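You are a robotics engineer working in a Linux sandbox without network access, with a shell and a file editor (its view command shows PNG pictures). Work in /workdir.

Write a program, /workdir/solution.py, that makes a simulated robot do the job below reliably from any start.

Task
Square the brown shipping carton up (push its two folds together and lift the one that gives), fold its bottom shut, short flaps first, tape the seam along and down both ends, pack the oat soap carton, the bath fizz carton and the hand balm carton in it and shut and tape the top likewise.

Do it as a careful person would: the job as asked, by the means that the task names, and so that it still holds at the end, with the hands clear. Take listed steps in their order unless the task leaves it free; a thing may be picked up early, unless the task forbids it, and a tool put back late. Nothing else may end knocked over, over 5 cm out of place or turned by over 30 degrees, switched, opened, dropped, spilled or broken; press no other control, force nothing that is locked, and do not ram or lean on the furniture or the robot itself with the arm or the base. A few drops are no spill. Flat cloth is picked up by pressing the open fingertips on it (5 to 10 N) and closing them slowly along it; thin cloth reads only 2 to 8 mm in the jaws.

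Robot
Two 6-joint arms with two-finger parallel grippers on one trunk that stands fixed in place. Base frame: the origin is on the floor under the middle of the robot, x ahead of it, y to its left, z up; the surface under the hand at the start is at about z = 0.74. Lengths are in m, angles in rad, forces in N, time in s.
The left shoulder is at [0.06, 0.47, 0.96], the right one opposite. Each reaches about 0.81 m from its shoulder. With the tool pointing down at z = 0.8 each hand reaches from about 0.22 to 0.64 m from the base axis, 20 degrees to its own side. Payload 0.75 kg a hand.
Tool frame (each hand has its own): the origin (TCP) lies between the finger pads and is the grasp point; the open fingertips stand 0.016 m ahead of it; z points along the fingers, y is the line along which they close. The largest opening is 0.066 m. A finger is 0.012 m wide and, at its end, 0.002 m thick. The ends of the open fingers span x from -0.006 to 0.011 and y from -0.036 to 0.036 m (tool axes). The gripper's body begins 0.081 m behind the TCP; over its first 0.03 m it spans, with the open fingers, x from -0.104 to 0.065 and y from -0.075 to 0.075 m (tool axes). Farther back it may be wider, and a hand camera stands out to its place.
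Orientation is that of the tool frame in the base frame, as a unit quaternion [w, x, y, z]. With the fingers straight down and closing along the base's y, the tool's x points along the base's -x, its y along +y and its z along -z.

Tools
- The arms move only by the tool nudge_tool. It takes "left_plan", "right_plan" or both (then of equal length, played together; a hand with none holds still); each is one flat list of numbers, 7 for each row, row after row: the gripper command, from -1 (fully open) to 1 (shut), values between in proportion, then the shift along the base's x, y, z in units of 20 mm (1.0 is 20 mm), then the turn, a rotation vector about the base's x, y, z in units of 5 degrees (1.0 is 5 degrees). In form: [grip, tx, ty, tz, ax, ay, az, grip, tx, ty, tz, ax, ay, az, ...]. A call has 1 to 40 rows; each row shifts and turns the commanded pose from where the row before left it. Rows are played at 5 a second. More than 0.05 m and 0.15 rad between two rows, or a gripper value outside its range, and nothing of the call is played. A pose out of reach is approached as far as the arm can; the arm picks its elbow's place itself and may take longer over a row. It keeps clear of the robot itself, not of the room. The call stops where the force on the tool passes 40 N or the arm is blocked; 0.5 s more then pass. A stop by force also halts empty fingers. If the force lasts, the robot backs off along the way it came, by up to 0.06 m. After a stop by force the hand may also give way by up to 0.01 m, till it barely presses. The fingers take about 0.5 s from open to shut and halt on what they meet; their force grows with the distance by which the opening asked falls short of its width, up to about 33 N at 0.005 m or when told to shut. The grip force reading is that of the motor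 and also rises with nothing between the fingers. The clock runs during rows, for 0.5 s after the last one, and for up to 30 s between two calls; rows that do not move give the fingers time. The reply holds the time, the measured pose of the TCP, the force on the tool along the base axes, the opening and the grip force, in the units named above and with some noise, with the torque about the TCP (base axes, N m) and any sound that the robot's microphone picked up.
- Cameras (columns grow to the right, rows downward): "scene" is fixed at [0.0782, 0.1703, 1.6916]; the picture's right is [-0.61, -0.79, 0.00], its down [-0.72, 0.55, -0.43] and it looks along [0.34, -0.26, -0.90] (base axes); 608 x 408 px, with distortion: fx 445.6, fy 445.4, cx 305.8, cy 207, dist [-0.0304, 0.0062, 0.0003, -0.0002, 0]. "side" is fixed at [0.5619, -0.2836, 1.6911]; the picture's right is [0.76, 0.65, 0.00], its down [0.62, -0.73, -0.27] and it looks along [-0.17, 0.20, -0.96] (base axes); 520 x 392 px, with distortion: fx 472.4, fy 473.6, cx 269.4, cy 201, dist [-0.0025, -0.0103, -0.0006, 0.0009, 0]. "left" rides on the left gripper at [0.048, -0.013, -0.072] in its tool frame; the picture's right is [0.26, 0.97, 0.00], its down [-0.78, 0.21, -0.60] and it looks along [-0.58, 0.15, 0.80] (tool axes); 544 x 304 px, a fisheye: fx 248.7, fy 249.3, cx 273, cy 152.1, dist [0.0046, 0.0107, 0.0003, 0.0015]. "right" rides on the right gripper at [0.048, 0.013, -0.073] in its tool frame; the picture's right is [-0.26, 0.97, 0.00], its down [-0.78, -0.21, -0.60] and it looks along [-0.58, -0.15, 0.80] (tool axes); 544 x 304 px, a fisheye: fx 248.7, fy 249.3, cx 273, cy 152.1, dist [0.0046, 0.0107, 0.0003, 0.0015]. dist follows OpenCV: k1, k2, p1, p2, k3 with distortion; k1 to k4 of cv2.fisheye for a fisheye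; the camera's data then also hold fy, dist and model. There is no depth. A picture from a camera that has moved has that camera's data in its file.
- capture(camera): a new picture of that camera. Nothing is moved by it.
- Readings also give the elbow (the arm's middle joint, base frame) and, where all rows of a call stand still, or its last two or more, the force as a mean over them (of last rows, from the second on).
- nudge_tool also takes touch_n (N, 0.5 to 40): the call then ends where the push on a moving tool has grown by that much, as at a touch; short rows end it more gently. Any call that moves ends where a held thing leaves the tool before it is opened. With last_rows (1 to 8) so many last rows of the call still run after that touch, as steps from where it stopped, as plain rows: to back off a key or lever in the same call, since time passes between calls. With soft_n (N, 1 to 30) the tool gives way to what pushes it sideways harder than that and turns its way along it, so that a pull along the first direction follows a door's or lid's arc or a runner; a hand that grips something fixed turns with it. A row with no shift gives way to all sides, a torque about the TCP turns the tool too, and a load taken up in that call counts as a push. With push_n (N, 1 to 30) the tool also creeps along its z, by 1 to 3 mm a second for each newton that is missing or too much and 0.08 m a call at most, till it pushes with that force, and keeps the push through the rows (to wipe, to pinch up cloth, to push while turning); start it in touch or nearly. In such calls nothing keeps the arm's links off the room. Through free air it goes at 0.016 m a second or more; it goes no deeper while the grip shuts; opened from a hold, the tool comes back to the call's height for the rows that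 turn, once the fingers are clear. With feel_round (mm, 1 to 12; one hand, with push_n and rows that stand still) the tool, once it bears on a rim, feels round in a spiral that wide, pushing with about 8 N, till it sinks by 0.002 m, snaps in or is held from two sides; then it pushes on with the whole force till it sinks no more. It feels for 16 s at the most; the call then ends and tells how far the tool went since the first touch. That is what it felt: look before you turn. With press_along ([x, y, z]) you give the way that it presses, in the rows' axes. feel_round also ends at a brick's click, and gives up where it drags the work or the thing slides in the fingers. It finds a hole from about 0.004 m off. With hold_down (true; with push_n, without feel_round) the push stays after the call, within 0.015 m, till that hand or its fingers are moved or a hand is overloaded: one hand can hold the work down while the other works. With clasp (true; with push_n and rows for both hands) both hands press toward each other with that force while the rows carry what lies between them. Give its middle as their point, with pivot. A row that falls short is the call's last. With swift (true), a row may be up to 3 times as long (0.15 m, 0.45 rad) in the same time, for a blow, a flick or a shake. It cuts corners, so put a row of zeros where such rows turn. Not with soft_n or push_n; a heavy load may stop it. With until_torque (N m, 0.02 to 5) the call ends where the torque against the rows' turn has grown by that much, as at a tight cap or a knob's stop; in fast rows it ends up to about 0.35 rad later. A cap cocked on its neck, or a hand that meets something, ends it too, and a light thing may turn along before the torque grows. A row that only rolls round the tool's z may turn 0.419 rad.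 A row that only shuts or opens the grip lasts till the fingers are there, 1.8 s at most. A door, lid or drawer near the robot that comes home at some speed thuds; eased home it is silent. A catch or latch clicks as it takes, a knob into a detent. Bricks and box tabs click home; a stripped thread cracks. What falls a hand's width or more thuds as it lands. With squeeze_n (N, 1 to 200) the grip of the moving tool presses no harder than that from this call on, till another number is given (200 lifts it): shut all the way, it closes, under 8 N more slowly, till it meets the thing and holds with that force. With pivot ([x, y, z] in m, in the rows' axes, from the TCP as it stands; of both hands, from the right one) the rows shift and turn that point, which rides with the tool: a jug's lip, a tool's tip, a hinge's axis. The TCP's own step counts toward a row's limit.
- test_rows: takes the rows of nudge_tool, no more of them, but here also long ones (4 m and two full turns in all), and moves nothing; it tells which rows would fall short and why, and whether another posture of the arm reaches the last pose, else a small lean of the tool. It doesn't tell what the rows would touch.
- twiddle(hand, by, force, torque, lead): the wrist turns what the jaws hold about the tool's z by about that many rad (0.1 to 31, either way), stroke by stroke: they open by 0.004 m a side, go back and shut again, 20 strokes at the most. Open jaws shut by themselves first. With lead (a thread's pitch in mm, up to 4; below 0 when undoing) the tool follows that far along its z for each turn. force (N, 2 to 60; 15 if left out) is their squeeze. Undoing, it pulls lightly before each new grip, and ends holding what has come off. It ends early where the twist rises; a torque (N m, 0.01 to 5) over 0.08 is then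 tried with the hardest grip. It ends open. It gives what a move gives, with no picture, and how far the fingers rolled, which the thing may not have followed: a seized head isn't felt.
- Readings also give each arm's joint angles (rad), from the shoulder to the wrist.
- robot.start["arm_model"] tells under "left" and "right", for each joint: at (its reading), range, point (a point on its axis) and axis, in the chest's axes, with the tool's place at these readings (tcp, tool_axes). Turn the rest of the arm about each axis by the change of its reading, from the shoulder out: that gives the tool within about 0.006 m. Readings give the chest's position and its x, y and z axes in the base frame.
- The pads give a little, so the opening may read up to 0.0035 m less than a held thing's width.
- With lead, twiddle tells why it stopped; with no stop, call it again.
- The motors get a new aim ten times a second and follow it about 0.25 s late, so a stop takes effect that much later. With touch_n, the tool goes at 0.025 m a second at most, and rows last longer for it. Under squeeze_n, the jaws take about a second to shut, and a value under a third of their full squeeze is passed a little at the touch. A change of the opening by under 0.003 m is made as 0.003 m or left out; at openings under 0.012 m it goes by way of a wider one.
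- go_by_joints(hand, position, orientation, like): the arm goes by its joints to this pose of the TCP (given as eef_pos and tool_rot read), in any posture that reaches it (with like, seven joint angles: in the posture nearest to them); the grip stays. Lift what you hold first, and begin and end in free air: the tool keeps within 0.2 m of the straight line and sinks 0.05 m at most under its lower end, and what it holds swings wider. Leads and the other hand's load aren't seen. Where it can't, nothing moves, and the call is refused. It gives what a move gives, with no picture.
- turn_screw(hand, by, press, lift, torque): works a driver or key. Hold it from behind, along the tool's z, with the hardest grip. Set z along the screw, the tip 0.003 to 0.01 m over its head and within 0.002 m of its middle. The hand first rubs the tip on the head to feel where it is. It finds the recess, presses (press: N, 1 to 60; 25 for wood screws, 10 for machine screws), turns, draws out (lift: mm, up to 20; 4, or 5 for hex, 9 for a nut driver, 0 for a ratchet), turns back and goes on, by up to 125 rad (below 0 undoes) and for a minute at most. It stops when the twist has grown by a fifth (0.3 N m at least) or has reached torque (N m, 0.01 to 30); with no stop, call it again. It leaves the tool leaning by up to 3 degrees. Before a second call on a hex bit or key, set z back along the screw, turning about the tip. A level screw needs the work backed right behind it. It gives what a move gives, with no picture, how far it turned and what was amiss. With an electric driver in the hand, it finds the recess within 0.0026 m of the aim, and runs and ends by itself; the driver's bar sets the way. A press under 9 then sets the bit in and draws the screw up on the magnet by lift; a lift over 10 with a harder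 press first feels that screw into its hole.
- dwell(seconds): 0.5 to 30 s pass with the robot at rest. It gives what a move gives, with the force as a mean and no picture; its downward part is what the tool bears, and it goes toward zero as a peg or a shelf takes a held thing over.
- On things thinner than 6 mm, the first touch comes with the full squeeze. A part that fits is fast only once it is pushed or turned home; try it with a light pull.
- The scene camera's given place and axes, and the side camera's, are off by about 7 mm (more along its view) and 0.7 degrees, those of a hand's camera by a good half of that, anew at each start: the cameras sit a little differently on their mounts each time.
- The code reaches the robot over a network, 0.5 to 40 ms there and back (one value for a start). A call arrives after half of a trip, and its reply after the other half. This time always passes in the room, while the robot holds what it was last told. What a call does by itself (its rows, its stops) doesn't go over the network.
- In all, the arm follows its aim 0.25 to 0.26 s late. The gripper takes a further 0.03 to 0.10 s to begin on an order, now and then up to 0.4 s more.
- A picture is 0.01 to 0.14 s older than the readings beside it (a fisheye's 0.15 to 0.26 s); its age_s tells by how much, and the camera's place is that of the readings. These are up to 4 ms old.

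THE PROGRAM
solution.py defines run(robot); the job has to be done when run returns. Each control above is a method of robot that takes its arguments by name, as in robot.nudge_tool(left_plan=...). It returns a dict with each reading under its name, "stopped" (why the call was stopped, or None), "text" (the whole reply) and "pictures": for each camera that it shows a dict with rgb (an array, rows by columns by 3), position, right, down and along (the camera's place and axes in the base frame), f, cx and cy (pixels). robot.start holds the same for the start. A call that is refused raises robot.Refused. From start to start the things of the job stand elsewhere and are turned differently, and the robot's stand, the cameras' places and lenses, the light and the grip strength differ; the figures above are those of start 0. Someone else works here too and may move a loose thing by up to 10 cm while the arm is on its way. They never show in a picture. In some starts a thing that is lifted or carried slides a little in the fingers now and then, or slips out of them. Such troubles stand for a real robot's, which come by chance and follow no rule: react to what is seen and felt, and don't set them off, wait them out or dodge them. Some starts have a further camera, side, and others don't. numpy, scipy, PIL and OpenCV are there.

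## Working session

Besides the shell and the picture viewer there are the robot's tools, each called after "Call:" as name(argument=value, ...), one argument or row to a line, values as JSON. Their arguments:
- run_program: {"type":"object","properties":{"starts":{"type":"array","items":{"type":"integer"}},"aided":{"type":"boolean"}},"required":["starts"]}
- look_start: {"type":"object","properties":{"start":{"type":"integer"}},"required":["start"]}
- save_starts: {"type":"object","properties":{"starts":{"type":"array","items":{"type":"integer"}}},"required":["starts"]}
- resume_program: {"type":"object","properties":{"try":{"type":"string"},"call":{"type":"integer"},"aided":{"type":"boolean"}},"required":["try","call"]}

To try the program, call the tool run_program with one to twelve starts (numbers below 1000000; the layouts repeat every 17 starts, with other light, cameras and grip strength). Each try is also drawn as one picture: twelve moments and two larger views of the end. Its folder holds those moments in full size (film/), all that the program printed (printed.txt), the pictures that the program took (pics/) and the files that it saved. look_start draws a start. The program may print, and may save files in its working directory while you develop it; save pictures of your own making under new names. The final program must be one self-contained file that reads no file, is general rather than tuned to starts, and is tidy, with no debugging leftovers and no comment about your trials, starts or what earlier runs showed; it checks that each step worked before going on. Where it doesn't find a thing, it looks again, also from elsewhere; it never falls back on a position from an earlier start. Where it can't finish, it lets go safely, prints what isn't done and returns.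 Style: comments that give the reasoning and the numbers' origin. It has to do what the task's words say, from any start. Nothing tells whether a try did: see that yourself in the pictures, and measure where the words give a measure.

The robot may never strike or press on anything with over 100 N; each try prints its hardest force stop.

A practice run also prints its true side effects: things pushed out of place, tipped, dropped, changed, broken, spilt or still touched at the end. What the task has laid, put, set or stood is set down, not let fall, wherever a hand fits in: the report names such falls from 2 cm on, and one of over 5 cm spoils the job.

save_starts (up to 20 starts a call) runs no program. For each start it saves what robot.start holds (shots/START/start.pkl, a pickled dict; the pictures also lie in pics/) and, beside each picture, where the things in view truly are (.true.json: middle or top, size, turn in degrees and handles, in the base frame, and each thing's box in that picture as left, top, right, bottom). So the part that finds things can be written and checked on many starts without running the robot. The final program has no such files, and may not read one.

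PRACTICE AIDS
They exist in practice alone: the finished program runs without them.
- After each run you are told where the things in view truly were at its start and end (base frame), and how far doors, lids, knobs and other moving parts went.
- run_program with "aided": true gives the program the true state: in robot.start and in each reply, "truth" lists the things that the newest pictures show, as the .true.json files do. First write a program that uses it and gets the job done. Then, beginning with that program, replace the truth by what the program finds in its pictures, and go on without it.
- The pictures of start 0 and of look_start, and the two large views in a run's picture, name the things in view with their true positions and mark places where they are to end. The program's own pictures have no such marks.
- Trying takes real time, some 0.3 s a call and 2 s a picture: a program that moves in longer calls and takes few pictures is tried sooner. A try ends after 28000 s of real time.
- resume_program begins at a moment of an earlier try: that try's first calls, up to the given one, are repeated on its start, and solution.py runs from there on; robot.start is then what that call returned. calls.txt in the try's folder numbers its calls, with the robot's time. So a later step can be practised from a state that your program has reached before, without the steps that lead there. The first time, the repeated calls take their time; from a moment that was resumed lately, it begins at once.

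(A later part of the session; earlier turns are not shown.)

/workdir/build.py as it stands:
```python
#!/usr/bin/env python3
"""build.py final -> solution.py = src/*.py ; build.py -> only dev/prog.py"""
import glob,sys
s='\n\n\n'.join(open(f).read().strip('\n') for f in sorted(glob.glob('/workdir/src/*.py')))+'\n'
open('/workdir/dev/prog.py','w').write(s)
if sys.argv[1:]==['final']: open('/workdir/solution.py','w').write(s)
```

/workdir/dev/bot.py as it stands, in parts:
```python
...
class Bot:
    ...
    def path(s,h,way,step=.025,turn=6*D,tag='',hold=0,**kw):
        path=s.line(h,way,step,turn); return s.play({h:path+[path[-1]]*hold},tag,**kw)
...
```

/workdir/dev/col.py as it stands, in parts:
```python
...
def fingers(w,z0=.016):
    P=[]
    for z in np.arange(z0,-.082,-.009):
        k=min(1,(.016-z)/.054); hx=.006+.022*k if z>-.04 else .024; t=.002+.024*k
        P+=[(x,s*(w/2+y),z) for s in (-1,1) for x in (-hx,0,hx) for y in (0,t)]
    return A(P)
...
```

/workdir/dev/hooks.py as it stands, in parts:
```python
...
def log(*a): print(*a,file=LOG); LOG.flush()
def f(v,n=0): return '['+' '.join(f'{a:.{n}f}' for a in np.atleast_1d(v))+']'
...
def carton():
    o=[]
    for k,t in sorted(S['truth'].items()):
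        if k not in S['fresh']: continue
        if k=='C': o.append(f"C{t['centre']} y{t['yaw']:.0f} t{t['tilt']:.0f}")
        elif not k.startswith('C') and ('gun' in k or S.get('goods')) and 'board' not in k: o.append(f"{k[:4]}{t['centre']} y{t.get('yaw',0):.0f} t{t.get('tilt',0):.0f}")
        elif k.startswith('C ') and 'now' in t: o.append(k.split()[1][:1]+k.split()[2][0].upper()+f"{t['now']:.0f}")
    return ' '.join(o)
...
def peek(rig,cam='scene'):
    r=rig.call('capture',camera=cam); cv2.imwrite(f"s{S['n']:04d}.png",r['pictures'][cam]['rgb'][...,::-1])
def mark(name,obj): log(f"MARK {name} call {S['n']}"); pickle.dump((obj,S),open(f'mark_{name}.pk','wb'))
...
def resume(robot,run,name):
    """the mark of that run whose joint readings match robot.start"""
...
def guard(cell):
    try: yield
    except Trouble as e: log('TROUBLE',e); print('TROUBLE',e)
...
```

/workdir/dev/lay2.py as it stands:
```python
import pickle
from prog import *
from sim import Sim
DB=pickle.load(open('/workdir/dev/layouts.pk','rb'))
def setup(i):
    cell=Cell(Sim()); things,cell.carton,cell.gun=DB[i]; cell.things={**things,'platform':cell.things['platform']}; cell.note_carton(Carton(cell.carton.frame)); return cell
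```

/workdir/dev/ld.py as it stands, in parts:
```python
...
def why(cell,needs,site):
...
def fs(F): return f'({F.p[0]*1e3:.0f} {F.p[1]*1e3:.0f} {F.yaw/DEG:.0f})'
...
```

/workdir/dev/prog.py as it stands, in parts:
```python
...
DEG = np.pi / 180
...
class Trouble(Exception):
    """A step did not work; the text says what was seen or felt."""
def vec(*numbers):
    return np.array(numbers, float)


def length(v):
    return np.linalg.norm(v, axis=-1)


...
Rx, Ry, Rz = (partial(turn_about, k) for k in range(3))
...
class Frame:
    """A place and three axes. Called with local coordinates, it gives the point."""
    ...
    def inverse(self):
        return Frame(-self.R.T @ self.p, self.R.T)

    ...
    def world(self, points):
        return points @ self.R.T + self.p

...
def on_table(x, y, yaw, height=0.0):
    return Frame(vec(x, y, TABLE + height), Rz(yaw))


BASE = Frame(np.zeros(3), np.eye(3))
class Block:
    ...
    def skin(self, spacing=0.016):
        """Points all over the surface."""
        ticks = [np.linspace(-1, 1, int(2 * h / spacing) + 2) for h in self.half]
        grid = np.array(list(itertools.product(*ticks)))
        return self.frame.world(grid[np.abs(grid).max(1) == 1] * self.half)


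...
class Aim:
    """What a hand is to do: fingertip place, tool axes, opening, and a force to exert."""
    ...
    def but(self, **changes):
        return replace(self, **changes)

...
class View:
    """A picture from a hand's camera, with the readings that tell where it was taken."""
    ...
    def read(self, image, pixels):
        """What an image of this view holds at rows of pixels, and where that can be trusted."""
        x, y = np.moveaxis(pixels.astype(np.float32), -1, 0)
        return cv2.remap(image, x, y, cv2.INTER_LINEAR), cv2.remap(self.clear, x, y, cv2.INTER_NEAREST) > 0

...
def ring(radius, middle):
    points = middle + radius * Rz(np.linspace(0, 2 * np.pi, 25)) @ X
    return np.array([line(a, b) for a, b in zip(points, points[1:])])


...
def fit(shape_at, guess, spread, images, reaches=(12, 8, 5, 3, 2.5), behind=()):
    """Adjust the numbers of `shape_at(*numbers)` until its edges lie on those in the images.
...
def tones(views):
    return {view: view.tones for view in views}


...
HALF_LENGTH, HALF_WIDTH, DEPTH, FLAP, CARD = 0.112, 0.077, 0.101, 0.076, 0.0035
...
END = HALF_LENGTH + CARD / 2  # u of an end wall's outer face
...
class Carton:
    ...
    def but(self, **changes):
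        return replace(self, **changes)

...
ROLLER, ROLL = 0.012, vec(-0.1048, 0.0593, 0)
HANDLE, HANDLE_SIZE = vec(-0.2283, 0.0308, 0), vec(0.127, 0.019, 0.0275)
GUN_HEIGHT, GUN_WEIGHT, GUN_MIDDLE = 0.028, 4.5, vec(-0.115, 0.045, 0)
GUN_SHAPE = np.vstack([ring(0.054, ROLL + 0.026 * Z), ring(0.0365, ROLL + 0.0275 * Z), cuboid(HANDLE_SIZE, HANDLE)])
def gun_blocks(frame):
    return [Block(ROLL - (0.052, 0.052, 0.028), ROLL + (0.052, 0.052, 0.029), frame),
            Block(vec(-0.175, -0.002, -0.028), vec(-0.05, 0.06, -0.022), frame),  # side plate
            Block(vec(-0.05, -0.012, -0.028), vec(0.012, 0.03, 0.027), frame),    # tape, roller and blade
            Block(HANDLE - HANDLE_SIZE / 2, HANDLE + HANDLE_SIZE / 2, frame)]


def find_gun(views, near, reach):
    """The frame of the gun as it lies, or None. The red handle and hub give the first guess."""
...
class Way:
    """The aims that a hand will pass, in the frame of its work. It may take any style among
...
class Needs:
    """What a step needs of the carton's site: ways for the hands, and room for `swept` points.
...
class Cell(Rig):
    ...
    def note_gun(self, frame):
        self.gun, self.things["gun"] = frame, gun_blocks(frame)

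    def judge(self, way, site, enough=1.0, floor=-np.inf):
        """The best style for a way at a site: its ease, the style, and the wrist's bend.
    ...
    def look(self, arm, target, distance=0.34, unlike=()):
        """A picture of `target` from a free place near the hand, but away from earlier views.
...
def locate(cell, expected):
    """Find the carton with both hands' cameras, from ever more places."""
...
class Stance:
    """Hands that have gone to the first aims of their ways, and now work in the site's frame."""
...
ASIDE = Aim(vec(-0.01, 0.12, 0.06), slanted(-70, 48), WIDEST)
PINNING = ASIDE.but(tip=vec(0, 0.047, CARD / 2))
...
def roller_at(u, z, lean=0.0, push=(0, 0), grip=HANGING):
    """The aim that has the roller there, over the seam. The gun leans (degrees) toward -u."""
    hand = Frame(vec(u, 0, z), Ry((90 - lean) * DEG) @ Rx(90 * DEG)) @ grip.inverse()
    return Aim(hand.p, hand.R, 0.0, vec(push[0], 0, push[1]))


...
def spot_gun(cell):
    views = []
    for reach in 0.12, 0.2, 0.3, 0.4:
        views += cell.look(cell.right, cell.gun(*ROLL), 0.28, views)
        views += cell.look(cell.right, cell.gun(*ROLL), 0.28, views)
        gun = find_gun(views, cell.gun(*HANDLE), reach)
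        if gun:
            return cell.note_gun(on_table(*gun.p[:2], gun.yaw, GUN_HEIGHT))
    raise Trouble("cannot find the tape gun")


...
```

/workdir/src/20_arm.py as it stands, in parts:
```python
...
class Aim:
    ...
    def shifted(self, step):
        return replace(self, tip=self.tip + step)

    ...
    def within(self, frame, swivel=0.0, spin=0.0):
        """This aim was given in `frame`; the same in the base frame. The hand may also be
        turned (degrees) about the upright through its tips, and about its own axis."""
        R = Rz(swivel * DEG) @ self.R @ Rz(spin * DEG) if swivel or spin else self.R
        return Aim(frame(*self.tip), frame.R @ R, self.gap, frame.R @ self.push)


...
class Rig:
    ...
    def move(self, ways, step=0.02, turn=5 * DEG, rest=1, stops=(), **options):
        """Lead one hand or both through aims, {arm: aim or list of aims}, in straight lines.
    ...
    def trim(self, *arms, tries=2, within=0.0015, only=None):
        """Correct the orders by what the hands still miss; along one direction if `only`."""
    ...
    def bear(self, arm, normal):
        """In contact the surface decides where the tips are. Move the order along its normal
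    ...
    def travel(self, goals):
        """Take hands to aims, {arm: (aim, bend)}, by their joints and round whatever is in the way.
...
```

View /workdir/v/m.png

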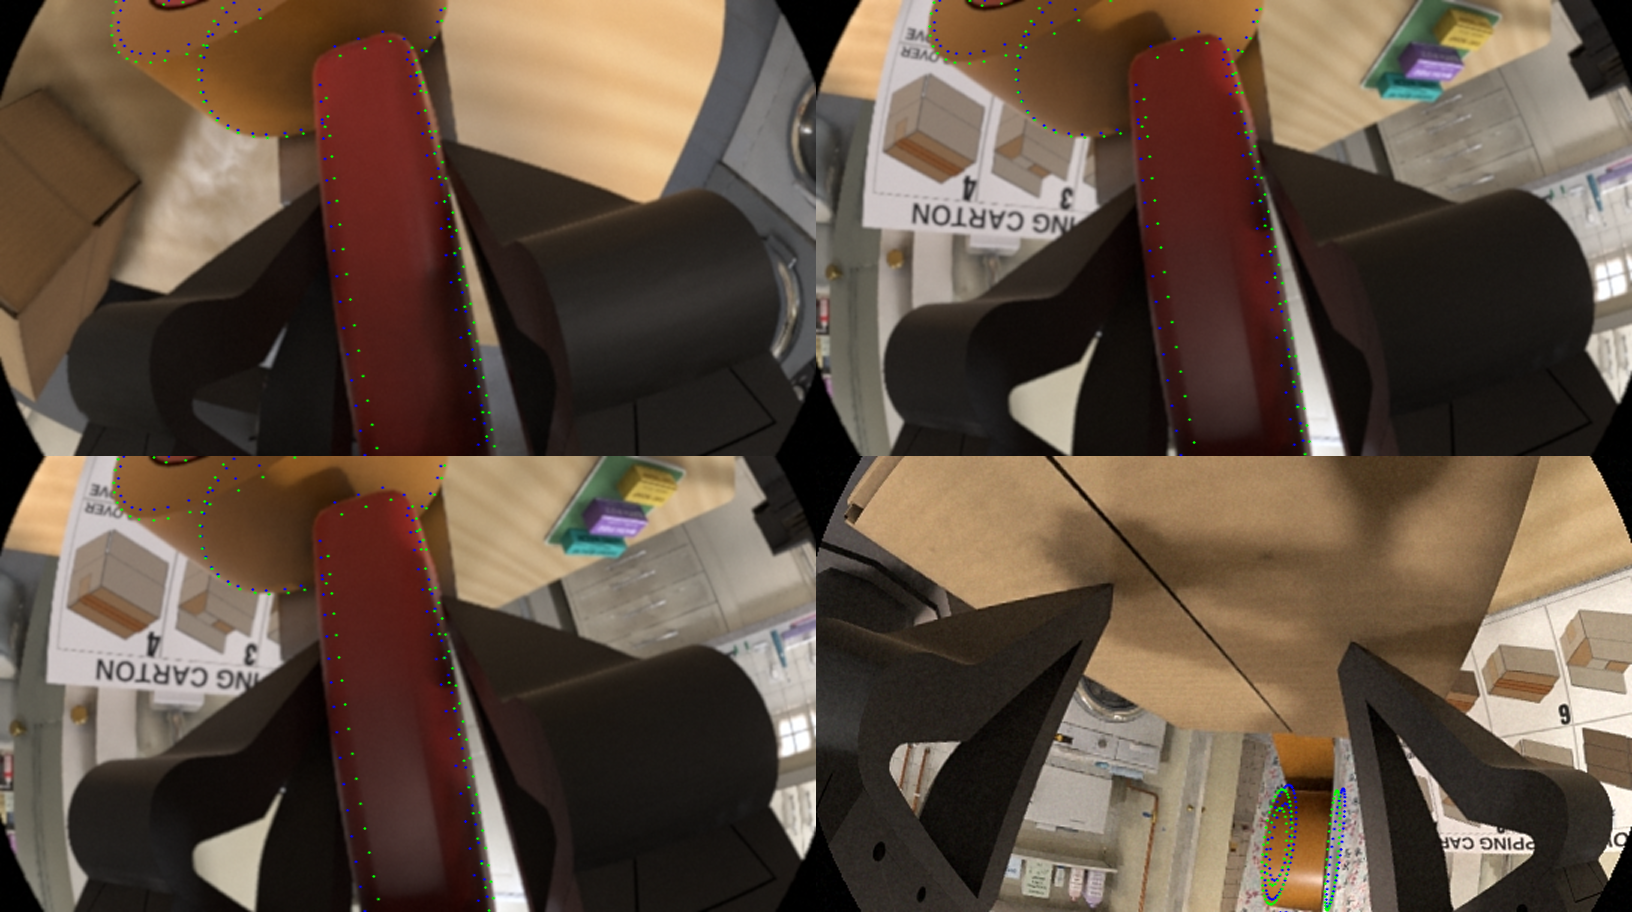

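```bash
cd /workdir && cat > src/66_taping.py <<'E'
# ======================================================================================
# The tape gun. Gripped at the front of its handle, it swings down between the pads until
# the handle meets the hand's bracket. So it stands upright under a slanting hand.
# ======================================================================================

def gun_grip(droop, along=0.0, across=0.0, deeper=0.0):
    """The gun's frame in the tool's axes, by its droop in degrees and its shift in the fingers."""
    R = Ry(-droop * DEG) @ Rx(np.pi)
    return Frame(-R @ vec(along - 0.185, HANDLE[1] + across, -0.017 - deeper), R)


FLAT, DROOP = 3, 49  # degrees: as the gun is picked up, and at the stop
HANGING = gun_grip(DROOP)
ROLL_RIMS = np.vstack([ring(0.054, ROLL + 0.026 * Z), ring(0.054, ROLL - 0.024 * Z)])
GUN_POINTS = np.vstack([*(block.skin() for block in gun_blocks(BASE)[1:]), ROLL_RIMS[:, 0]])


def at_the_gun(cell, hanging=(DROOP,)):
    """The way in the lying gun's frame, from above down to the grip. On the last part of it the
    gun's nose rests on the table and the gun turns in the fingers."""
    def aim(tilt, droop, up=0.0):
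        hand = Frame(up * Z, Ry(tilt * DEG)) @ gun_grip(droop, *hanging[1:]).inverse()
        return Aim(hand.p, hand.R)

    turning = [aim(tilt, FLAT + (hanging[0] - FLAT) * (tilt / 28) ** 1.5, 0.0001 * tilt) for tilt in (28, 21, 14, 7, 0)]
    return Way(cell.right, [aim(28, hanging[0], 0.06), *turning], (0, 6, -6, 12, -12), touches=("gun",))


def spot_gun(cell):
    views = []
    for reach in 0.15, 0.2, 0.3, 0.4:
        for _ in range(2):
            views += cell.look(cell.right, cell.gun(*ROLL), 0.28, views)
        gun = find_gun(views, cell.gun(*HANDLE), reach)
        if gun:
            return cell.note_gun(on_table(*gun.p[:2], gun.yaw, GUN_HEIGHT))
    raise Trouble("cannot find the tape gun")


def gun_lies_at(frame, view):
    numbers, found, _ = fit(lambda *n: (frame @ Frame(vec(*n), np.eye(3))).world(GUN_SHAPE), (0, 0, 0), (0.003, 0.003, 0.002),
                            tones([view]), (12, 8, 5, 3))
    return found > 0.4 and length(numbers) < 0.007


def hold_gun(cell):
    """See how the gun sits in the hand, and from now on aim with its roller."""
    right, view = cell.right, View(cell, cell.right)
    shape = np.vstack([GUN_SHAPE, ROLL_RIMS])
    numbers, found, _ = max((fit(lambda *n: (view.hand @ gun_grip(*n)).world(shape), (DROOP, along, 0, 0), (4, 0.008, 0.001, 0.005),
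                                 tones([view]), (16, 12, 8, 5, 3)) for along in (0, -0.012, 0.012)), key=lambda result: result[1])
    cell.hanging = numbers if found > 0.3 else (DROOP,)
    grip = gun_grip(*cell.hanging)
    right.contact, right.load, right.held = grip.p, (grip(*GUN_MIDDLE), GUN_WEIGHT), grip.world(GUN_POINTS)
    if found <= 0.3 or abs(numbers[0] - DROOP) > 10 or length(numbers[1:]) > 0.015:
        raise Trouble("the tape gun does not sit well in the hand")
    return grip


def fetch_gun(cell):
    right = cell.right
    spot_gun(cell)
    way = at_the_gun(cell)
    grasp = way.aims[-1].but(gap=0.05)
    stance = Stance(cell, cell.gun, replace(way, aims=[grasp.shifted(0.09 * Z), *way.aims[::-1]]))
    if not gun_lies_at(cell.gun, View(cell, right)):
        raise Trouble("the tape gun was not where it had been seen")
    stance.move({right: grasp.shifted(0.04 * Z)}, rest=2)
    cell.trim(right)
    stance.move({right: grasp}, step=0.008, rest=2)
    cell.trim(right)
    cell.grip(right, 0, squeeze_n=16)  # half the full squeeze lets the gun's own weight turn it
    if not 0.015 < right.gap < 0.028:
        raise Trouble("the fingers missed the tape gun's handle")
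    del cell.things["gun"]
    right.held = HANGING.world(GUN_POINTS)
    stance.move({right: way.aims[::-1]}, step=0.008, rest=5)
    cell.grip(right, 0, squeeze_n=200)
    hold_gun(cell)


def return_gun(cell):
    """Lay the gun down where it was picked up, and see that it lies there."""
    right, way = cell.right, at_the_gun(cell, cell.hanging)
    stance = Stance(cell, cell.gun, way) if False else None
    held, right.held = right.held, None
    _, style, bend = cell.judge(way, cell.gun)
    right.held = held
    aims = [aim.within(cell.gun, *style) for aim in way.aims]
    cell.travel({right: (aims[0], bend)})
    cell.trim(right, tries=1)
    cell.move({right: aims[1:3]}, step=0.008, rest=0)
    right.contact, right.load = np.zeros(3), None
    cell.move({right: aims[3:]}, step=0.006, rest=2)
    cell.trim(right, only=Z)
    cell.grip(right, 0.05)
    right.held = None
    cell.note_gun(cell.gun)
    cell.move({right: right.aim.shifted(0.09 * Z)}, step=0.012)


def roller_at(u, z, lean=0.0, push=(0, 0), grip=HANGING):
    """The aim that has the roller there, over the seam. The gun leans (degrees) toward -u."""
    hand = Frame(vec(u, 0, z), Ry((90 - lean) * DEG) @ Rx(90 * DEG)) @ grip.inverse()
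    return Aim(hand.p, hand.R, 0.0, vec(push[0], 0, push[1]))


def taping(cell):
    stages = ((0.17, -0.03, 0), (0.145, -0.05, 0), (0.126, 0.016, 0), (0, 0.016, 0), (-0.1, 0.016, 0), (-0.1, 0.016, 25),
              (-0.1, 0.016, 50), (-0.13, -0.065, 50), (-0.15, -0.065, 40), (-0.15, 0.03, 40))
    return Way(cell.right, [roller_at(*stage) for stage in stages], holds=HANGING.world(GUN_POINTS))


def run_tape(cell):
    """Roll the tape up one end wall, along the seam and down the other end wall, and cut it.

    It sticks only where the roller has pressed it with some 5 N. The left hand holds the carton
    against that, and steps aside once the first 60 mm of tape keep the flaps down.
    """
    left, right = cell.arms
    stance = Stance(cell, cell.carton.mouth, taping(cell))
    stance.styles[left] = 0, 0
    grip, wall, top = hold_gun(cell), END + ROLLER, CARD / 2 + ROLLER

    def roll_to(*stages, step=0.005, rest=2):
        stance.move({right: [roller_at(*stage, grip=grip) for stage in stages]}, step=step, turn=2.5 * DEG, rest=rest)

    roll_to((wall + 0.02, -0.048))
    cell.trim(right)
    roll_to((wall, -0.048), (wall, -0.048, 0, (-7, 0)))
    corner = [(END + ROLLER * np.cos(angle), CARD / 2 + ROLLER * np.sin(angle), 0,
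               (-2 - 5 * np.cos(angle), 2 * np.cos(angle) - 8 * np.sin(angle))) for angle in DEG * vec(0, 30, 60, 90)]
    roll_to((wall, -0.04, 0, (-7, 2)), *corner, (0.1, top, 0, (-2, -8)))
    cell.bear(right, Z)
    roll_to((0.05, top, 0, (-2, -8)))
    cell.move({left: [left.aim.but(push=0 * Z), left.aim.but(push=0 * Z).shifted(0.04 * Z)]}, step=0.01, rest=0)
    left.bias = np.zeros(6)
    stance.move({left: ASIDE}, step=0.015)
    for u in -0.02, -0.095:
        cell.bear(right, Z)
        roll_to((u, top, 0, (-2, -8)))
    roll_to(*((-0.095, top, lean, (0, -7)) for lean in range(10, 51, 10)))
    cell.bear(right, Z)
    stance.move({left: [PINNING.shifted(0.01 * Z), PINNING, PINNING.but(push=-14 * Z)]}, step=0.008, rest=2)
    cell.bear(left, Z)
    roll_to((-END - 0.002, top, 50, (-2, -6)), (-wall - 0.002, 0.008, 50, (-1, -2)), (-wall - 0.002, -0.015, 50))
    cell.trim(right, only=Z)
    roll_to((-wall, -0.015, 50, (6, 0)), (-wall, -0.062, 50, (6, -2)))
    cell.trim(right, only=Z)
    # Raising the handle brings the blade down on the tape.
    cell.sounds = ""
    for lean in range(47, 31, -3):
        roll_to((-wall, -0.062, lean, (6, 0)))
        if "snap" in cell.sounds:
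            break
    else:
        raise Trouble("the tape was not cut")
    roll_to((-wall, -0.062, lean), (-0.155, -0.055, lean), (-0.155, 0.06, 30), step=0.012, rest=0)
    cell.move({left: [left.aim.but(push=0 * Z), left.aim.but(push=0 * Z).shifted(0.05 * Z)]}, step=0.01, rest=0)
E
sed -i '/if False else None/d' src/66_taping.py
./build.py; cat > /tmp/t3.py <<'E'
exec(open('/workdir/dev/ld.py').read())
from lay2 import *
for i in range(17):
    cell=setup(i); way=at_the_gun(cell)
    n=Needs([way],np.zeros((1,3))+(0,0,1))
    print(i,fs(cell.gun),cell.judge(way,cell.gun),why(cell,n,cell.gun))
for a in way.aims: print(f(a.tip*1e3),np.arccos(-a.R[2,2])/DEG)
E
python3 /tmp/t3.py
cat >> dev/hooks.py <<'E'
_hg=prog.hold_gun
def hold_gun(cell):
    try: return _hg(cell)
    finally: log('   grip',f(np.r_[cell.hanging[0],np.array(cell.hanging[1:])*1e3],1))
prog.hold_gun=hold_gun
E
cat > solution.py <<'E'
import sys; sys.path.insert(0,'/workdir/dev')
from hooks import *
def run(robot):
    cell=resume(robot,'057','folded')
    with guard(cell):
        fetch_gun(cell); mark('lifted',cell)
        run_tape(cell); peek(cell); mark('taped',cell)
        return_gun(cell); mark('returned',cell)
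        locate(cell,cell.carton); peek(cell); mark('located',cell)
E
```

```text
0 (609 -527 1) (np.float64(1.2827441972182567), (12, 0), 1) ok
1 (648 -648 6) (np.float64(2.5364774377726715), (0, 0), 1) ok
2 (482 -649 7) (np.float64(1.0972520200254892), (0, 0), 1) ok
3 (729 -621 10) (np.float64(2.392050779540778), (0, 0), 1) ok
4 (568 -642 6) (np.float64(2.964749330962944), (0, 0), 1) ok
5 (779 -617 14) (np.float64(1.7177873063259623), (0, 0), 1) ok
6 (653 -697 3) (np.float64(2.5464914454273138), (0, 0), 1) ok
7 (598 -633 10) (np.float64(3.0579368992540363), (0, 0), 1) ok
8 (619 -480 25) (np.float64(3.0579368992540434), (0, 0), 1) ok
9 (559 -616 1) (np.float64(1.877675966999958), (0, 0), 1) ok
10 (646 -576 19) (np.float64(3.0579368992540434), (0, 0), 1) ok
11 (579 -593 6) (np.float64(2.1090095589777307), (0, 0), 1) ok
12 (707 -640 6) (np.float64(2.0999824496779396), (0, 0), 1) ok
13 (581 -596 -7) (np.float64(1.2923772663498505), (12, 0), 1) ok
14 (620 -589 25) (np.float64(3.0579368992540434), (0, 0), 1) ok
15 (587 -694 -14) (np.float64(1.1350679670889914), (6, 0), 1) ok
16 (616 -637 -1) (np.float64(1.5162670778920129), (0, 0), 1) ok
[-171 31 132] 21.0
[-171 31 75] 21.0
[-179 31 53] 11.877876430563138
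[-184 31 30] 5.263455967290619
[-186 31 6] 1.7500000000000964
[-185 31 -17] 3.0000000000000444
```

Call:
resume_program(
  try="057_start8",
  call=239,
  aided=true,
)

```text
start 8: the program ran to its end; ended at 390 s after 38 calls; force stops 0; side effects: carton left is still touched; ct gun is still touched; picture: runs/058_start8/film.png
truly, at the start (base frame, m): brown shipping carton middle [0.401, -0.083, 0.742], turned -76.0 degrees; oat soap carton middle [0.41, 0.243, 0.764], turned -52.0 degrees; brown shipping carton inside top [0.358, -0.094, 0.818], turned -76.0 degrees; bath fizz carton middle [0.484, 0.281, 0.768], turned -52.0 degrees; hand balm carton middle [0.545, 0.334, 0.765], turned -52.0 degrees; green work board middle [0.48, 0.284, 0.744], turned -52.0 degrees; brown shipping carton left bottom flap middle [0.31, -0.069, 0.748], turned to 0.0 degrees (shut 90.0, open 0.0); brown shipping carton front bottom flap middle [0.315, -0.104, 0.742], turned to 0.0 degrees (shut 90.0, open 0.0); brown shipping carton left wall middle [0.392, -0.049, 0.748], turned to 2.0 degrees (shut 90.0, open 0.0); brown shipping carton left top flap middle [0.475, -0.028, 0.748], turned to 0.0 degrees (shut 90.0, open 0.0); brown shipping carton back bottom flap middle [0.351, -0.25, 0.751], turned to 0.0 degrees (shut 90.0, open 0.0); brown shipping carton front top flap middle [0.487, -0.062, 0.742], turned to 0.0 degrees (shut 90.0, open 0.0); brown shipping carton back wall middle [0.437, -0.228, 0.751], turned to 178.0 degrees (shut 90.0, open 0.0); brown shipping carton right bottom flap middle [0.363, -0.283, 0.744], turned to -0.0 degrees (shut 90.0, open 0.0); brown shipping carton right wall middle [0.446, -0.263, 0.744], turned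 to 2.0 degrees (shut 90.0, open 0.0); brown shipping carton back top flap middle [0.523, -0.207, 0.751], turned to 0.0 degrees (shut 90.0, open 0.0)
truly, at the end (base frame, m): brown shipping carton middle [0.276, -0.174, 0.877], turned -20.0 degrees; oat soap carton middle [0.41, 0.243, 0.764], turned -52.0 degrees; brown shipping carton inside top [0.297, -0.101, 0.922], turned -20.0 degrees; bath fizz carton middle [0.484, 0.281, 0.768], turned -52.0 degrees; hand balm carton middle [0.545, 0.334, 0.765], turned -52.0 degrees; red tape gun middle [0.404, -0.181, 1.016], turned -26.0 degrees; brown shipping carton back bottom flap middle [0.304, -0.062, 0.927], turned to 90.3 degrees (shut 90.0, open 0.0); brown shipping carton right bottom flap middle [0.363, -0.126, 0.929], turned to 92.8 degrees (shut 90.0, open 0.0); brown shipping carton back wall middle [0.321, -0.028, 0.876], turned to 87.6 degrees (shut 90.0, open 0.0); brown shipping carton right wall middle [0.403, -0.139, 0.888], turned to 92.4 degrees (shut 90.0, open 0.0); brown shipping carton front bottom flap middle [0.284, -0.137, 0.927], turned to 90.4 degrees (shut 90.0, open 0.0); brown shipping carton left bottom flap middle [0.226, -0.073, 0.915], turned to 91.2 degrees (shut 90.0, open 0.0); brown shipping carton back top flap middle [0.33, -0.03, 0.788], turned to -1.0 degrees (shut 90.0, open 0.0); brown shipping carton right top flap middle [0.411, -0.142, 0.803], turned to 0.0 degrees (shut 90.0, open 0.0); brown shipping carton left wall middle [0.194, -0.064, 0.866], turned to 92.4 degrees (shut 90.0, open 0.0); brown shipping carton front top flap middle [0.284, -0.177, 0.789], turned to 0.9 degrees (shut 90.0, open 0.0)
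truly, parts that move: brown shipping carton left bottom flap turns from 90 (shut) to 0 (open) degrees: 0 at the start, 0 to 100.6 on the way, 91.2 at the end; brown shipping carton front bottom flap turns from 90 (shut) to 0 (open) degrees: 0 at the start, 0 to 90.6 on the way, 90.4 at the end; brown shipping carton left wall turns from 90 (shut) to 0 (open) degrees: 2 at the start, 2 to 92.4 on the way, 92.4 at the end; brown shipping carton left top flap turns from 90 (shut) to 0 (open) degrees: 0 at the start, 0 to 0.2 on the way, 0.2 at the end; brown shipping carton back bottom flap turns from 90 (shut) to 0 (open) degrees: 0 at the start, 0 to 90.4 on the way, 90.3 at the end; brown shipping carton front top flap turns from 90 (shut) to 0 (open) degrees: 0 at the start, 0 to 6.5 on the way, 0.9 at the end; brown shipping carton back wall turns from 90 (shut) to 0 (open) degrees: 178 at the start, 87.6 to 178 on the way, 87.6 at the end; brown shipping carton right bottom flap turns from 90 (shut) to 0 (open) degrees: -0 at the start, -0 to 100.9 on the way, 92.8 at the end
TROUBLE stopped in row 9 (right hand): the arm was blocked; the commanded pose is now the measured one
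```

```bash
cd /workdir && W=260 ./st | tail -42
```

```text
resume /workdir/runs/057_start8/mark_folded.pk 0.0
#240 go look:1176 t327 r[0.414 -0.444 0.924] e[0 0 1][0 -0 -0] F[-0 0 1] w66 
#242 ca init:37 t328   C[0.297, -0.202, 0.866] y-34 t90 bB90 bT-1 bW92 fB90 fT3 lB98 lT-0 lW88 rB93 rW88 red [0.464, -0.5, 0.769] y25 t0
#243 go look:1176 t330 r[0.429 -0.503 0.929] e[0 0 -0][-0 -0 0] F[3 1 -1] w66 
#245 ca init:37 t332   C[0.297, -0.202, 0.866] y-34 t90 bB90 bT-1 bW92 fB90 fT3 lB98 lT-0 lW88 rB93 rW88 red [0.464, -0.5, 0.769] y25 t0
#246 nu fetch_gun:1666 t333 r[0.429 -0.503 0.929] e[0 -0 -0][-0 -0 0] F[2 0 0] w50 
#247 go fetch_gun:1666 t335 r[0.436 -0.517 0.887] e[-0 -0 0][-0 0 0] F[-2 1 -0] w50 
#248 go fetch_gun:1666 t337 r[0.439 -0.531 0.842] e[0 -0 1][0 -0 -0] F[-2 0 0] w50 
#250 ca init:37 t338   C[0.297, -0.202, 0.866] y-34 t90 bB90 bT-1 bW92 fB90 fT3 lB98 lT-0 lW88 rB93 rW88 red [0.464, -0.5, 0.769] y25 t0
#251 nu fetch_gun:1669 t340 r[0.438 -0.531 0.791] e[-0 -0 -0][0 -0 0] F[-0 0 1] w50 
#252 nu fetch_gun:1671 t342 r[0.439 -0.531 0.751] e[0 -0 0][0 -0 0] F[1 -0 1] w50 
#253 nu fetch_gun:1673 t344 r[0.439 -0.531 0.751] e[-0 0 -0][0 0 0] F[2 0 4] w22 
#254 nu fetch_gun:1678 t350 r[0.448 -0.526 0.894] e[-3 -1 -6][-0 1 1] F[0 -1 -6] w22 
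#255 nu fetch_gun:1679 t351 r[0.448 -0.526 0.894] e[-3 -1 -5][-0 1 0] F[1 -0 -6] w22 
#257 ca init:37 t352   C[0.297, -0.202, 0.866] y-34 t90 bB90 bT-1 bW92 fB90 fT3 lB98 lT-0 lW88 rB93 rW88 red [0.474, -0.496, 0.891] y25 t31
   grip [49.9 4.8 1.3 -0.7]
MARK lifted call 257
#258 go run_tape:1721 t354 r[0.541 -0.391 1.044] e[-1 1 3][0 -0 0] F[-4 0 -6] w22 
#259 go run_tape:1721 t356 r[0.519 -0.238 1.172] e[-1 0 -12][-1 1 0] F[2 -0 -4] w22 
#260 go run_tape:1721 t358 r[0.523 -0.231 1.070] e[-1 2 -2][-0 0 0] F[5 1 -3] w22 
#262 ca init:37 t359   C[0.297, -0.202, 0.866] y-34 t90 bB90 bT-1 bW92 fB90 fT3 lB98 lT-0 lW88 rB93 rW88 red [0.524, -0.259, 1.03] y63 t91
   grip [50.4 4.5 1.2 -1.0]
#263 nu roll_to:1726 t361 r[0.504 -0.222 1.048] e[1 0 -1][-0 0 -0] F[4 0 -4] w22 
#264 nu run_tape:1729 t362 r[0.503 -0.222 1.049] e[0 0 -0][-0 -0 -0] F[4 1 -4] w22 
#265 nu roll_to:1726 t364 r[0.479 -0.205 1.047] e[-12 7 -1][0 1 1] F[7 -2 -2] w22  heard: rip
#266 nu roll_to:1726 t370 r[0.468 -0.204 1.097] e[3 -14 -14][-2 0 1] F[8 -1 -2] w22  heard: rip, rip
#267 nu bear:452 t371 r[0.468 -0.204 1.083] e[2 -15 -28][-2 1 1] F[6 -1 -3] w22 
#268 nu bear:452 t372 r[0.467 -0.204 1.069] e[1 -15 -42][-2 0 1] F[6 0 -3] w22 
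#269 nu bear:452 t373 r[0.467 -0.204 1.056] e[2 -14 -55][-2 -0 1] F[5 -1 -2] w22 
#270 nu roll_to:1726 t376 r[0.441 -0.195 1.057] e[27 -39 -55][-4 -3 2] F[11 -4 -3] w24  heard: rip
#271 nu run_tape:1736 t378 l[0.312 -0.118 0.955] e[-2 -0 -4][1 0 0] F[0 -1 -2] w66 
#272 nu run_tape:1738 t381 l[0.403 -0.030 0.977] e[1 2 0][0 -0 0] F[-3 3 -1] w66 
#273 nu bear:452 t382 r[0.425 -0.176 1.050] e[6 -15 -62][-3 -1 2] F[6 -1 -3] w24 
#274 nu bear:452 t383 r[0.425 -0.177 1.042] e[7 -16 -70][-2 -2 2] F[4 -2 -3] w24 
#275 nu bear:452 t384 r[0.425 -0.177 1.033] e[6 -16 -79][-2 -1 2] F[5 -2 -1] w24 
#276 nu roll_to:1726 t388 r[0.395 -0.157 1.044] e[55 -41 -70][-4 -7 3] F[20 -2 2] w25 
#277 nu roll_to:1726 t390 r[0.385 -0.148 1.052] e[120 -77 -62][-6 -11 4] F[6 -1 -3] w25 stopped in row 9 (right hand): the arm was blocked; the commanded pose is now the measured one heard: snap
TROUBLE stopped in row 9 (right hand): the arm was blocked; the commanded pose is now the measured one
```

View /workdir/runs/058_start8/film.png

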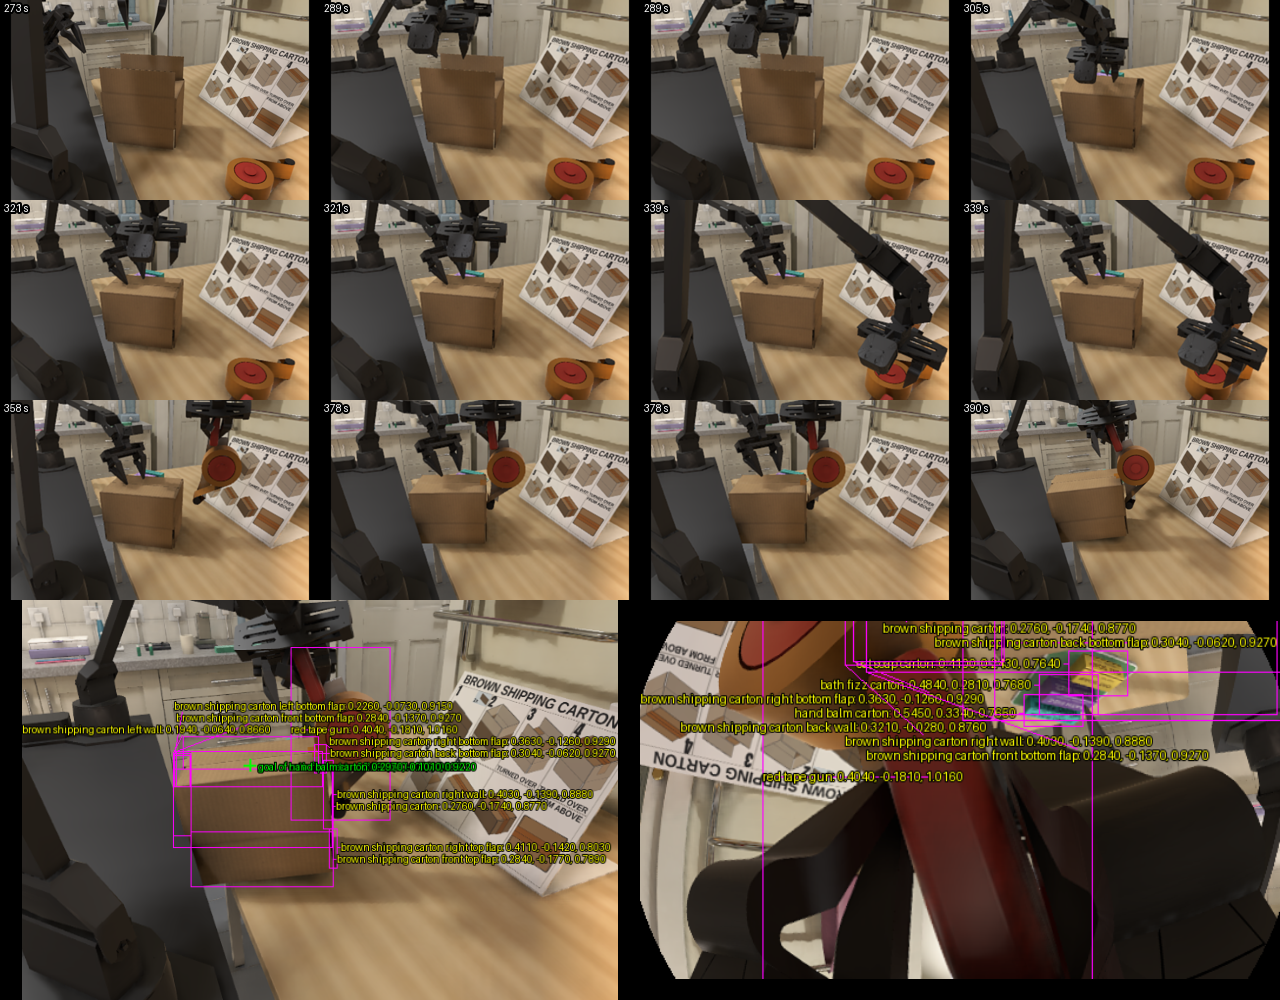

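```bash
cd /workdir && ls runs/035*/ runs/033*/ | head -40; cut -c1-250 runs/033*/log.txt | head -70
```

```text
runs/033_start8/:
a_scene.pkl
b_scene.pkl
b_side.pkl
c_scene.pkl
c_side.pkl
calls.txt
d_scene.pkl
d_side.pkl
e_left.pkl
e_scene.pkl
f_scene.pkl
film
film.png
g_scene.pkl
h_scene.pkl
i26_scene.pkl
i34_scene.pkl
i42_scene.pkl
ident.pk
log.txt
mark_down.pk
mark_edge.pk
pics
printed.txt
solution.py

runs/035_start8/:
a_scene.pkl
b_scene.pkl
c_scene.pkl
calls.txt
d0_scene.pkl
d20_scene.pkl
d35_scene.pkl
d50_scene.pkl
d8_scene.pkl
e_scene.pkl
f_left.pkl
f_right.pkl
frame [ 0.3517 -0.145   0.917 ] -31.0
#219 top t270 r[0.425 -0.178 1.129] e[-6 4 -1][-0 1 0] F[4 0 2] w22  heard: rip
#220 snap scene a 
   nose [40. -3. 15.] err [-1.  1. -2.] [-1.  1. -3.] F [3. 2. 2.] C [0. 0. 0.] -31.0
#221 lift t272 l[0.312 -0.111 0.962] e[1 0 -14][-1 -0 0] F[-1 3 -1] w66 
#222 away t274 l[0.409 -0.023 0.977] e[2 2 -10][-1 -1 0] F[-4 2 -1] w66 
#223 snap side b 
#224 snap scene b 
   nose [39. -3. 15.] err [-2.  2. -3.] [-2.  2. -3.] F [3. 4. 1.] C [-1.  0.  0.] -31.0
#225 top t277 r[0.363 -0.142 1.130] e[-8 4 -1][-1 1 0] F[2 2 2] w22  heard: rip, rip
#226 snap scene c 
   nose [-30.  -4.  15.] err [-1.  2. -3.] [-1.  2. -2.] F [1. 3. 2.] C [-1.  0.  0.] -31.0
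#227 top t281 r[0.302 -0.106 1.130] e[-8 4 -0][-1 0 0] F[2 2 3] w22  heard: rip, rip
#228 snap side c 
#229 snap scene c 
   nose [-99.  -5.  15.] err [-1.  4. -3.] [-1.  3. -2.] F [0. 3. 3.] C [-1.  0.  0.] -31.0
#230 lean t286 r[0.147 -0.020 1.087] e[-15 -1 -1][1 1 1] F[0 -2 -1] w22 
#231 snap side d 
#232 snap scene d 
   nose [-116.   -7.   11.] err [1. 5. 1.] [1. 6. 1.] F [ 2. -2. -1.] C [-1.  0.  0.] -31.0
#233 over t287 l[0.377 -0.094 0.938] e[-0 1 -9][-1 -1 -0] F[-3 3 0] w66 
#234 trim t288 l[0.381 -0.094 0.947] e[4 1 -1][0 -0 1] F[-3 3 -0] w66 
#235 trim t290 l[0.376 -0.096 0.949] e[-1 -2 2][-0 0 0] F[-1 1 0] w66 
#236 press t292 l[0.376 -0.099 0.936] e[-1 -4 14][-1 0 -0] F[0 -1 7] w66 
#237 snap left e 
#238 snap scene e 
   nose [-117.   -6.   11.] err [1. 5. 1.] [1. 6. 1.] F [ 1. -1. -2.] C [-1.  0.  0.] -31.0
MARK edge call 238
#239 corner t294 r[0.125 -0.007 1.085] e[-13 -1 5][1 -0 1] F[0 -2 -4] w22 
#240 snap scene f 
   nose [-139.   -4.   12.] err [1. 5. 1.] [1. 7. 1.] F [ 2. -2. -4.] C [-1.  0.  0.] -31.0
#241 corner t297 r[0.153 -0.014 1.078] e[14 -7 10][-3 -3 -1] F[0 -1 -4] w22 
#242 snap scene g 
   nose [-101.   -4.   14.] err [1. 5. 1.] [1. 5. 1.] F [ 0. -1. -4.] C [-1.  0.  0.] -31.0
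#243 down t299 r[0.156 -0.014 1.050] e[17 -8 23][-6 -6 2] F[-1 1 5] w22  heard: rip
#244 snap scene h 
   nose [-87.  -1.  -3.] err [0. 4. 6.] [-3.  6. -2.] F [-1.  1.  5.] C [-1.  0.  0.] -31.0
MARK down call 244
#245 cut42 t301 r[0.174 -0.023 1.065] e[16 -5 21][-7 -8 3] F[-2 3 10] w23  heard: rip
#246 snap scene i42 
   nose [-82.   4.  -3.] err [2. 4. 6.] [-3.  5. -3.] F [-3.  1. 10.] C [-1.  0.  0.] -31.0
#247 cut34 t302 r[0.196 -0.038 1.083] e[17 -7 27][-6 -8 4] F[-2 1 12] w23 
#248 snap scene i34 
   nose [-76.   6.  -1.] err [2. 4. 6.] [-4.  5. -2.] F [-2. -0. 12.] C [-1.  0.  0.] -31.0
#249 cut26 t304 r[0.216 -0.050 1.099] e[14 -6 33][-5 -9 5] F[-4 1 16] w23 
#250 snap scene i26 
   nose [-76.  10.   1.] err [3. 3. 6.] [-4.  5. -2.] F [-4. -1. 16.] C [-1.  2.  0.] -31.0
```

```bash
cd /workdir && cut -c1-200 runs/032*/log.txt | head -50; sed -n 1,200p runs/032*/solution.py | cut -c1-220 | tail -40; cut -c1-200 runs/034*/log.txt | head -50
```

```text
frame [ 0.3527 -0.145   0.917 ] -31.0
#199 near t253 r[0.523 -0.233 1.080] e[4 1 3][0 -0 -0] F[5 0 -3] w22 
#200 snap scene a 
   nose [153.   5. -42.] err [-2.  0. -1.] [-1.  0.  0.] F [ 4.  3. -3.] C [0. 0. 0.] -31.0
#201 trim t254 r[0.520 -0.233 1.078] e[1 1 2][0 -0 0] F[4 1 -3] w22 
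#202 trim t255 r[0.517 -0.233 1.076] e[-2 1 -0][-0 0 0] F[5 2 -3] w22 
#203 snap scene a 
   nose [147.  -1. -46.] err [-1.  0. -1.] [-1.  0.  0.] F [ 3.  4. -3.] C [0. 0. 0.] -31.0
MARK near call 203
#204 press t258 r[0.490 -0.214 1.077] e[-9 8 1][0 1 1] F[6 -2 -4] w22  heard: rip
#205 snap scene b 
   nose [110.   1. -44.] err [1. 1. 0.] [-4.  0. -1.] F [ 6.  2. -4.] C [0. 0. 0.] -31.0
#206 up t260 r[0.488 -0.213 1.102] e[-10 9 0][1 2 1] F[3 -3 -6] w22  heard: rip
#207 snap scene c 
   nose [106.   2. -19.] err [2. 1. 0.] [-5.  0. -2.] F [ 4. -1. -6.] C [-1. -1.  0.] -31.0
#208 up t261 r[0.487 -0.211 1.122] e[-11 11 4][2 2 0] F[4 -1 -2] w22  heard: rip
#209 snap scene c 
   nose [102.   5.   2.] err [ 2.  0. -1.] [-5.  0. -2.] F [ 4.  1. -2.] C [-1. -1.  0.] -31.0
#210 corner t263 r[0.477 -0.201 1.129] e[-20 21 1][2 4 -0] F[-1 -0 -6] w22 
#211 snap scene d 
   nose [81.  7. 10.] err [-1.  1. -3.] [-2.  0. -2.] F [-1. -1. -6.] C [-1. -1.  0.] -31.0
#212 corner t264 r[0.476 -0.202 1.128] e[-18 17 -5][2 4 0] F[-1 0 -5] w22 
#213 snap scene d 
   nose [83.  2.  9.] err [-1.  1. -2.] [-2.  0. -2.] F [-1. -0. -5.] C [-1. -1.  0.] -31.0
#214 corner t266 r[0.479 -0.207 1.128] e[-9 9 -7][0 3 0] F[-0 1 -0] w22  heard: rip
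#215 snap scene d 
   nose [93. -2.  8.] err [-2.  0. -3.] [-2.  1. -2.] F [-1.  1. -0.] C [-1. -1.  0.] -31.0
#216 top t267 r[0.462 -0.198 1.129] e[-5 5 -7][-0 2 0] F[4 1 -0] w22 
#217 snap left e 
#218 snap scene e 
   nose [79. -3.  8.] err [-2.  1. -3.] [-2.  1. -2.] F [ 3.  3. -0.] C [-1. -1.  0.] -31.0
MARK top call 218
#219 top t270 r[0.427 -0.180 1.130] e[0 0 0][0 0 0] F[4 1 5] w22  heard: rip, rip
#220 snap left f 
#221 snap side f 
#222 snap scene f 
   nose [42. -1.  8.] err [-1.  2. -2.] [-1.  1. -3.] F [3. 2. 5.] C [-1. -1.  0.] -31.0
r[0.427 -0.180 1.130] e[-0 0 0][0 -0 0] F[3 1 5] w22
import sys; sys.path.insert(0,'/workdir/dev')
from col import *
MARK='/workdir/runs/029_start8/mark_up.pk'
def frame(b,z):
    t=b.truth['C']; yaw=t['yaw']*D; o=A([*t['centre'][:2],z])+Rz(yaw)@A([0,.077,0])
    b.mem.update(o=o,yaw=yaw); b.log('frame',o,yaw/D); Rc=Rz(yaw)
    return yaw,Rc,lambda u,v,z:o+Rc@A([u,v,z])
def run(robot):
    b=Bot(robot,None,MARK); b.verbose=False
    yaw,Rc,P=frame(b,.917); b.mem['obs']={}; s=-Rc[:,0]; U=Rc[:,0]
    a=51.5*D; Rg=A([[np.cos(a),0,np.sin(a)],[0,-1,0],[np.sin(a),0,-np.cos(a)]]); og=A([.042,-.014,.038])-Rg@A([-.1487,.0523,0])
    gr=b.mem['gr']=(-Rg.T@og,Rg.T)
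    b.load['right']=(og+Rg@A([-.115,.045,0]),4.5); b.bias['right'][:]*=.5
    def see(n,cams=('scene',)):
        for c in cams: b.snap(c,n)
        t=b.truth['red tape gun']; oo,RR=gun_at(b,gr); c=b.truth['C']
        b.log('   nose',(oo-P(0,0,0))@Rc*1e3//1,'err',(A(t['centre'])-(oo+RR@A([-.1487,.0523,0])))@Rc*1e3//1,(A(t['handles'][0])-(oo+RR@A([-.242,.035,0])))@Rc*1e3//1,'F',(b.F['right']@Rc).round(),'C',(A(c['centre'])-P(0,
    cur=[A([.17,-.03,0,0,0])]
    def go(*way,tag='',step=.005,**k):
        rows=[]
        for w in way:
            w=A(w,float); d=w-cur[0]; n=int(max(1,np.ceil(max(np.hypot(*d[:2])/step,abs(d[2])/2.5,np.hypot(*d[3:])/1.5))))
            for j in range(1,n+1):
                u,z,lam,fu,fz=cur[0]+d*j/n; p,R=tool(P(u,0,z),upright(s,lam*D),gr)
                rows.append((p,R,1,wrench(p,(P(u,0,z),fu*U+fz*Z))))
            cur[0]=w
        return b.play({'right':rows+rows[-1:]},tag,**k)
    go((.15,-.045,0,0,0),tag='near'); see('a'); b.trim('right'); see('a'); b.mark('near')
    go((.126,-.045,0,0,0),(.126,-.045,0,-7,0),tag='press'); see('b')
    go((.126,-.02,0,-7,2),tag='up'); see('c')
    go((.126,-.004,0,-7,2),tag='up'); see('c')
    for t in A([20,50,90])*D: go((.114+.012*np.cos(t),.002+.012*np.sin(t),0,-6*np.cos(t)-2*np.sin(t),-7*np.sin(t)+2*np.cos(t)),tag='corner',step=.003); see('d')
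    go((.09,.014,0,-2,-7),tag='top'); see('e',('left','scene')); b.mark('top')
    go((.05,.014,0,-2,-7),tag='top',push_n=5,press_along=[0,0,-1]); see('f',('left','side','scene'))
    b.dwell(1); b.log(b.state('right'))
frame [ 0.3517 -0.144   0.917 ] -31.0
#239 corner t295 r[0.132 -0.006 1.071] e[-5 -2 14][-0 -1 1] F[-0 0 -2] w22 
#240 snap scene f 
   nose [-128.   -1.    1.] err [0. 5. 1.] [1. 6. 1.] F [-0.  0. -2.] C [0. 0. 0.] -31.0
#241 trim t296 r[0.134 -0.004 1.058] e[-3 1 1][0 -0 0] F[-0 0 -3] w22 
#242 snap scene f2 
   nose [-131.    0.  -14.] err [1. 5. 1.] [1. 6. 1.] F [-0. -0. -3.] C [0. 0. 0.] -31.0
#243 wall t298 r[0.142 -0.005 1.055] e[3 -0 -1][-0 -1 -1] F[-2 3 -3] w22  heard: rip
#244 snap scene g 
   nose [-123.    0.  -16.] err [ 0.  5. -2.] [4. 5. 3.] F [-4.  1. -3.] C [0. 0. 0.] -31.0
#245 down t300 r[0.147 -0.009 1.019] e[8 -3 -3][-1 -0 -1] F[-2 2 -3] w22 
#246 snap left h 
#247 snap side h 
#248 snap scene h 
   nose [-115.   -4.  -51.] err [ 0.  4. -3.] [3. 6. 2.] F [-3.  0. -3.] C [8. 0. 0.] -31.0
MARK down call 248
#249 cut42 t302 r[0.163 -0.017 1.024] e[5 0 -14][-2 -2 -1] F[-3 6 -4] w22  heard: snap
#250 snap scene i42 
   nose [-115.   -3.  -59.] err [-1.  4. -3.] [3. 5. 2.] F [-6.  4. -4.] C [8. 0. 0.] -31.0
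#251 cut34 t304 r[0.187 -0.029 1.041] e[7 1 -10][-3 -2 -0] F[-3 5 -2] w22 
#252 snap scene i34 
   nose [-110.   -1.  -56.] err [ 0.  4. -4.] [4. 5. 1.] F [-5.  3. -2.] C [19.  1.  0.] -30.0
#253 cut26 t305 r[0.204 -0.041 1.054] e[2 3 -6][-2 -2 1] F[-5 5 1] w22 
#254 snap scene i26 
   nose [-118.    1.  -54.] err [-2.  4. -4.] [3. 4. 0.] F [-7.  2.  1.] C [19.  1.  0.] -30.0
```

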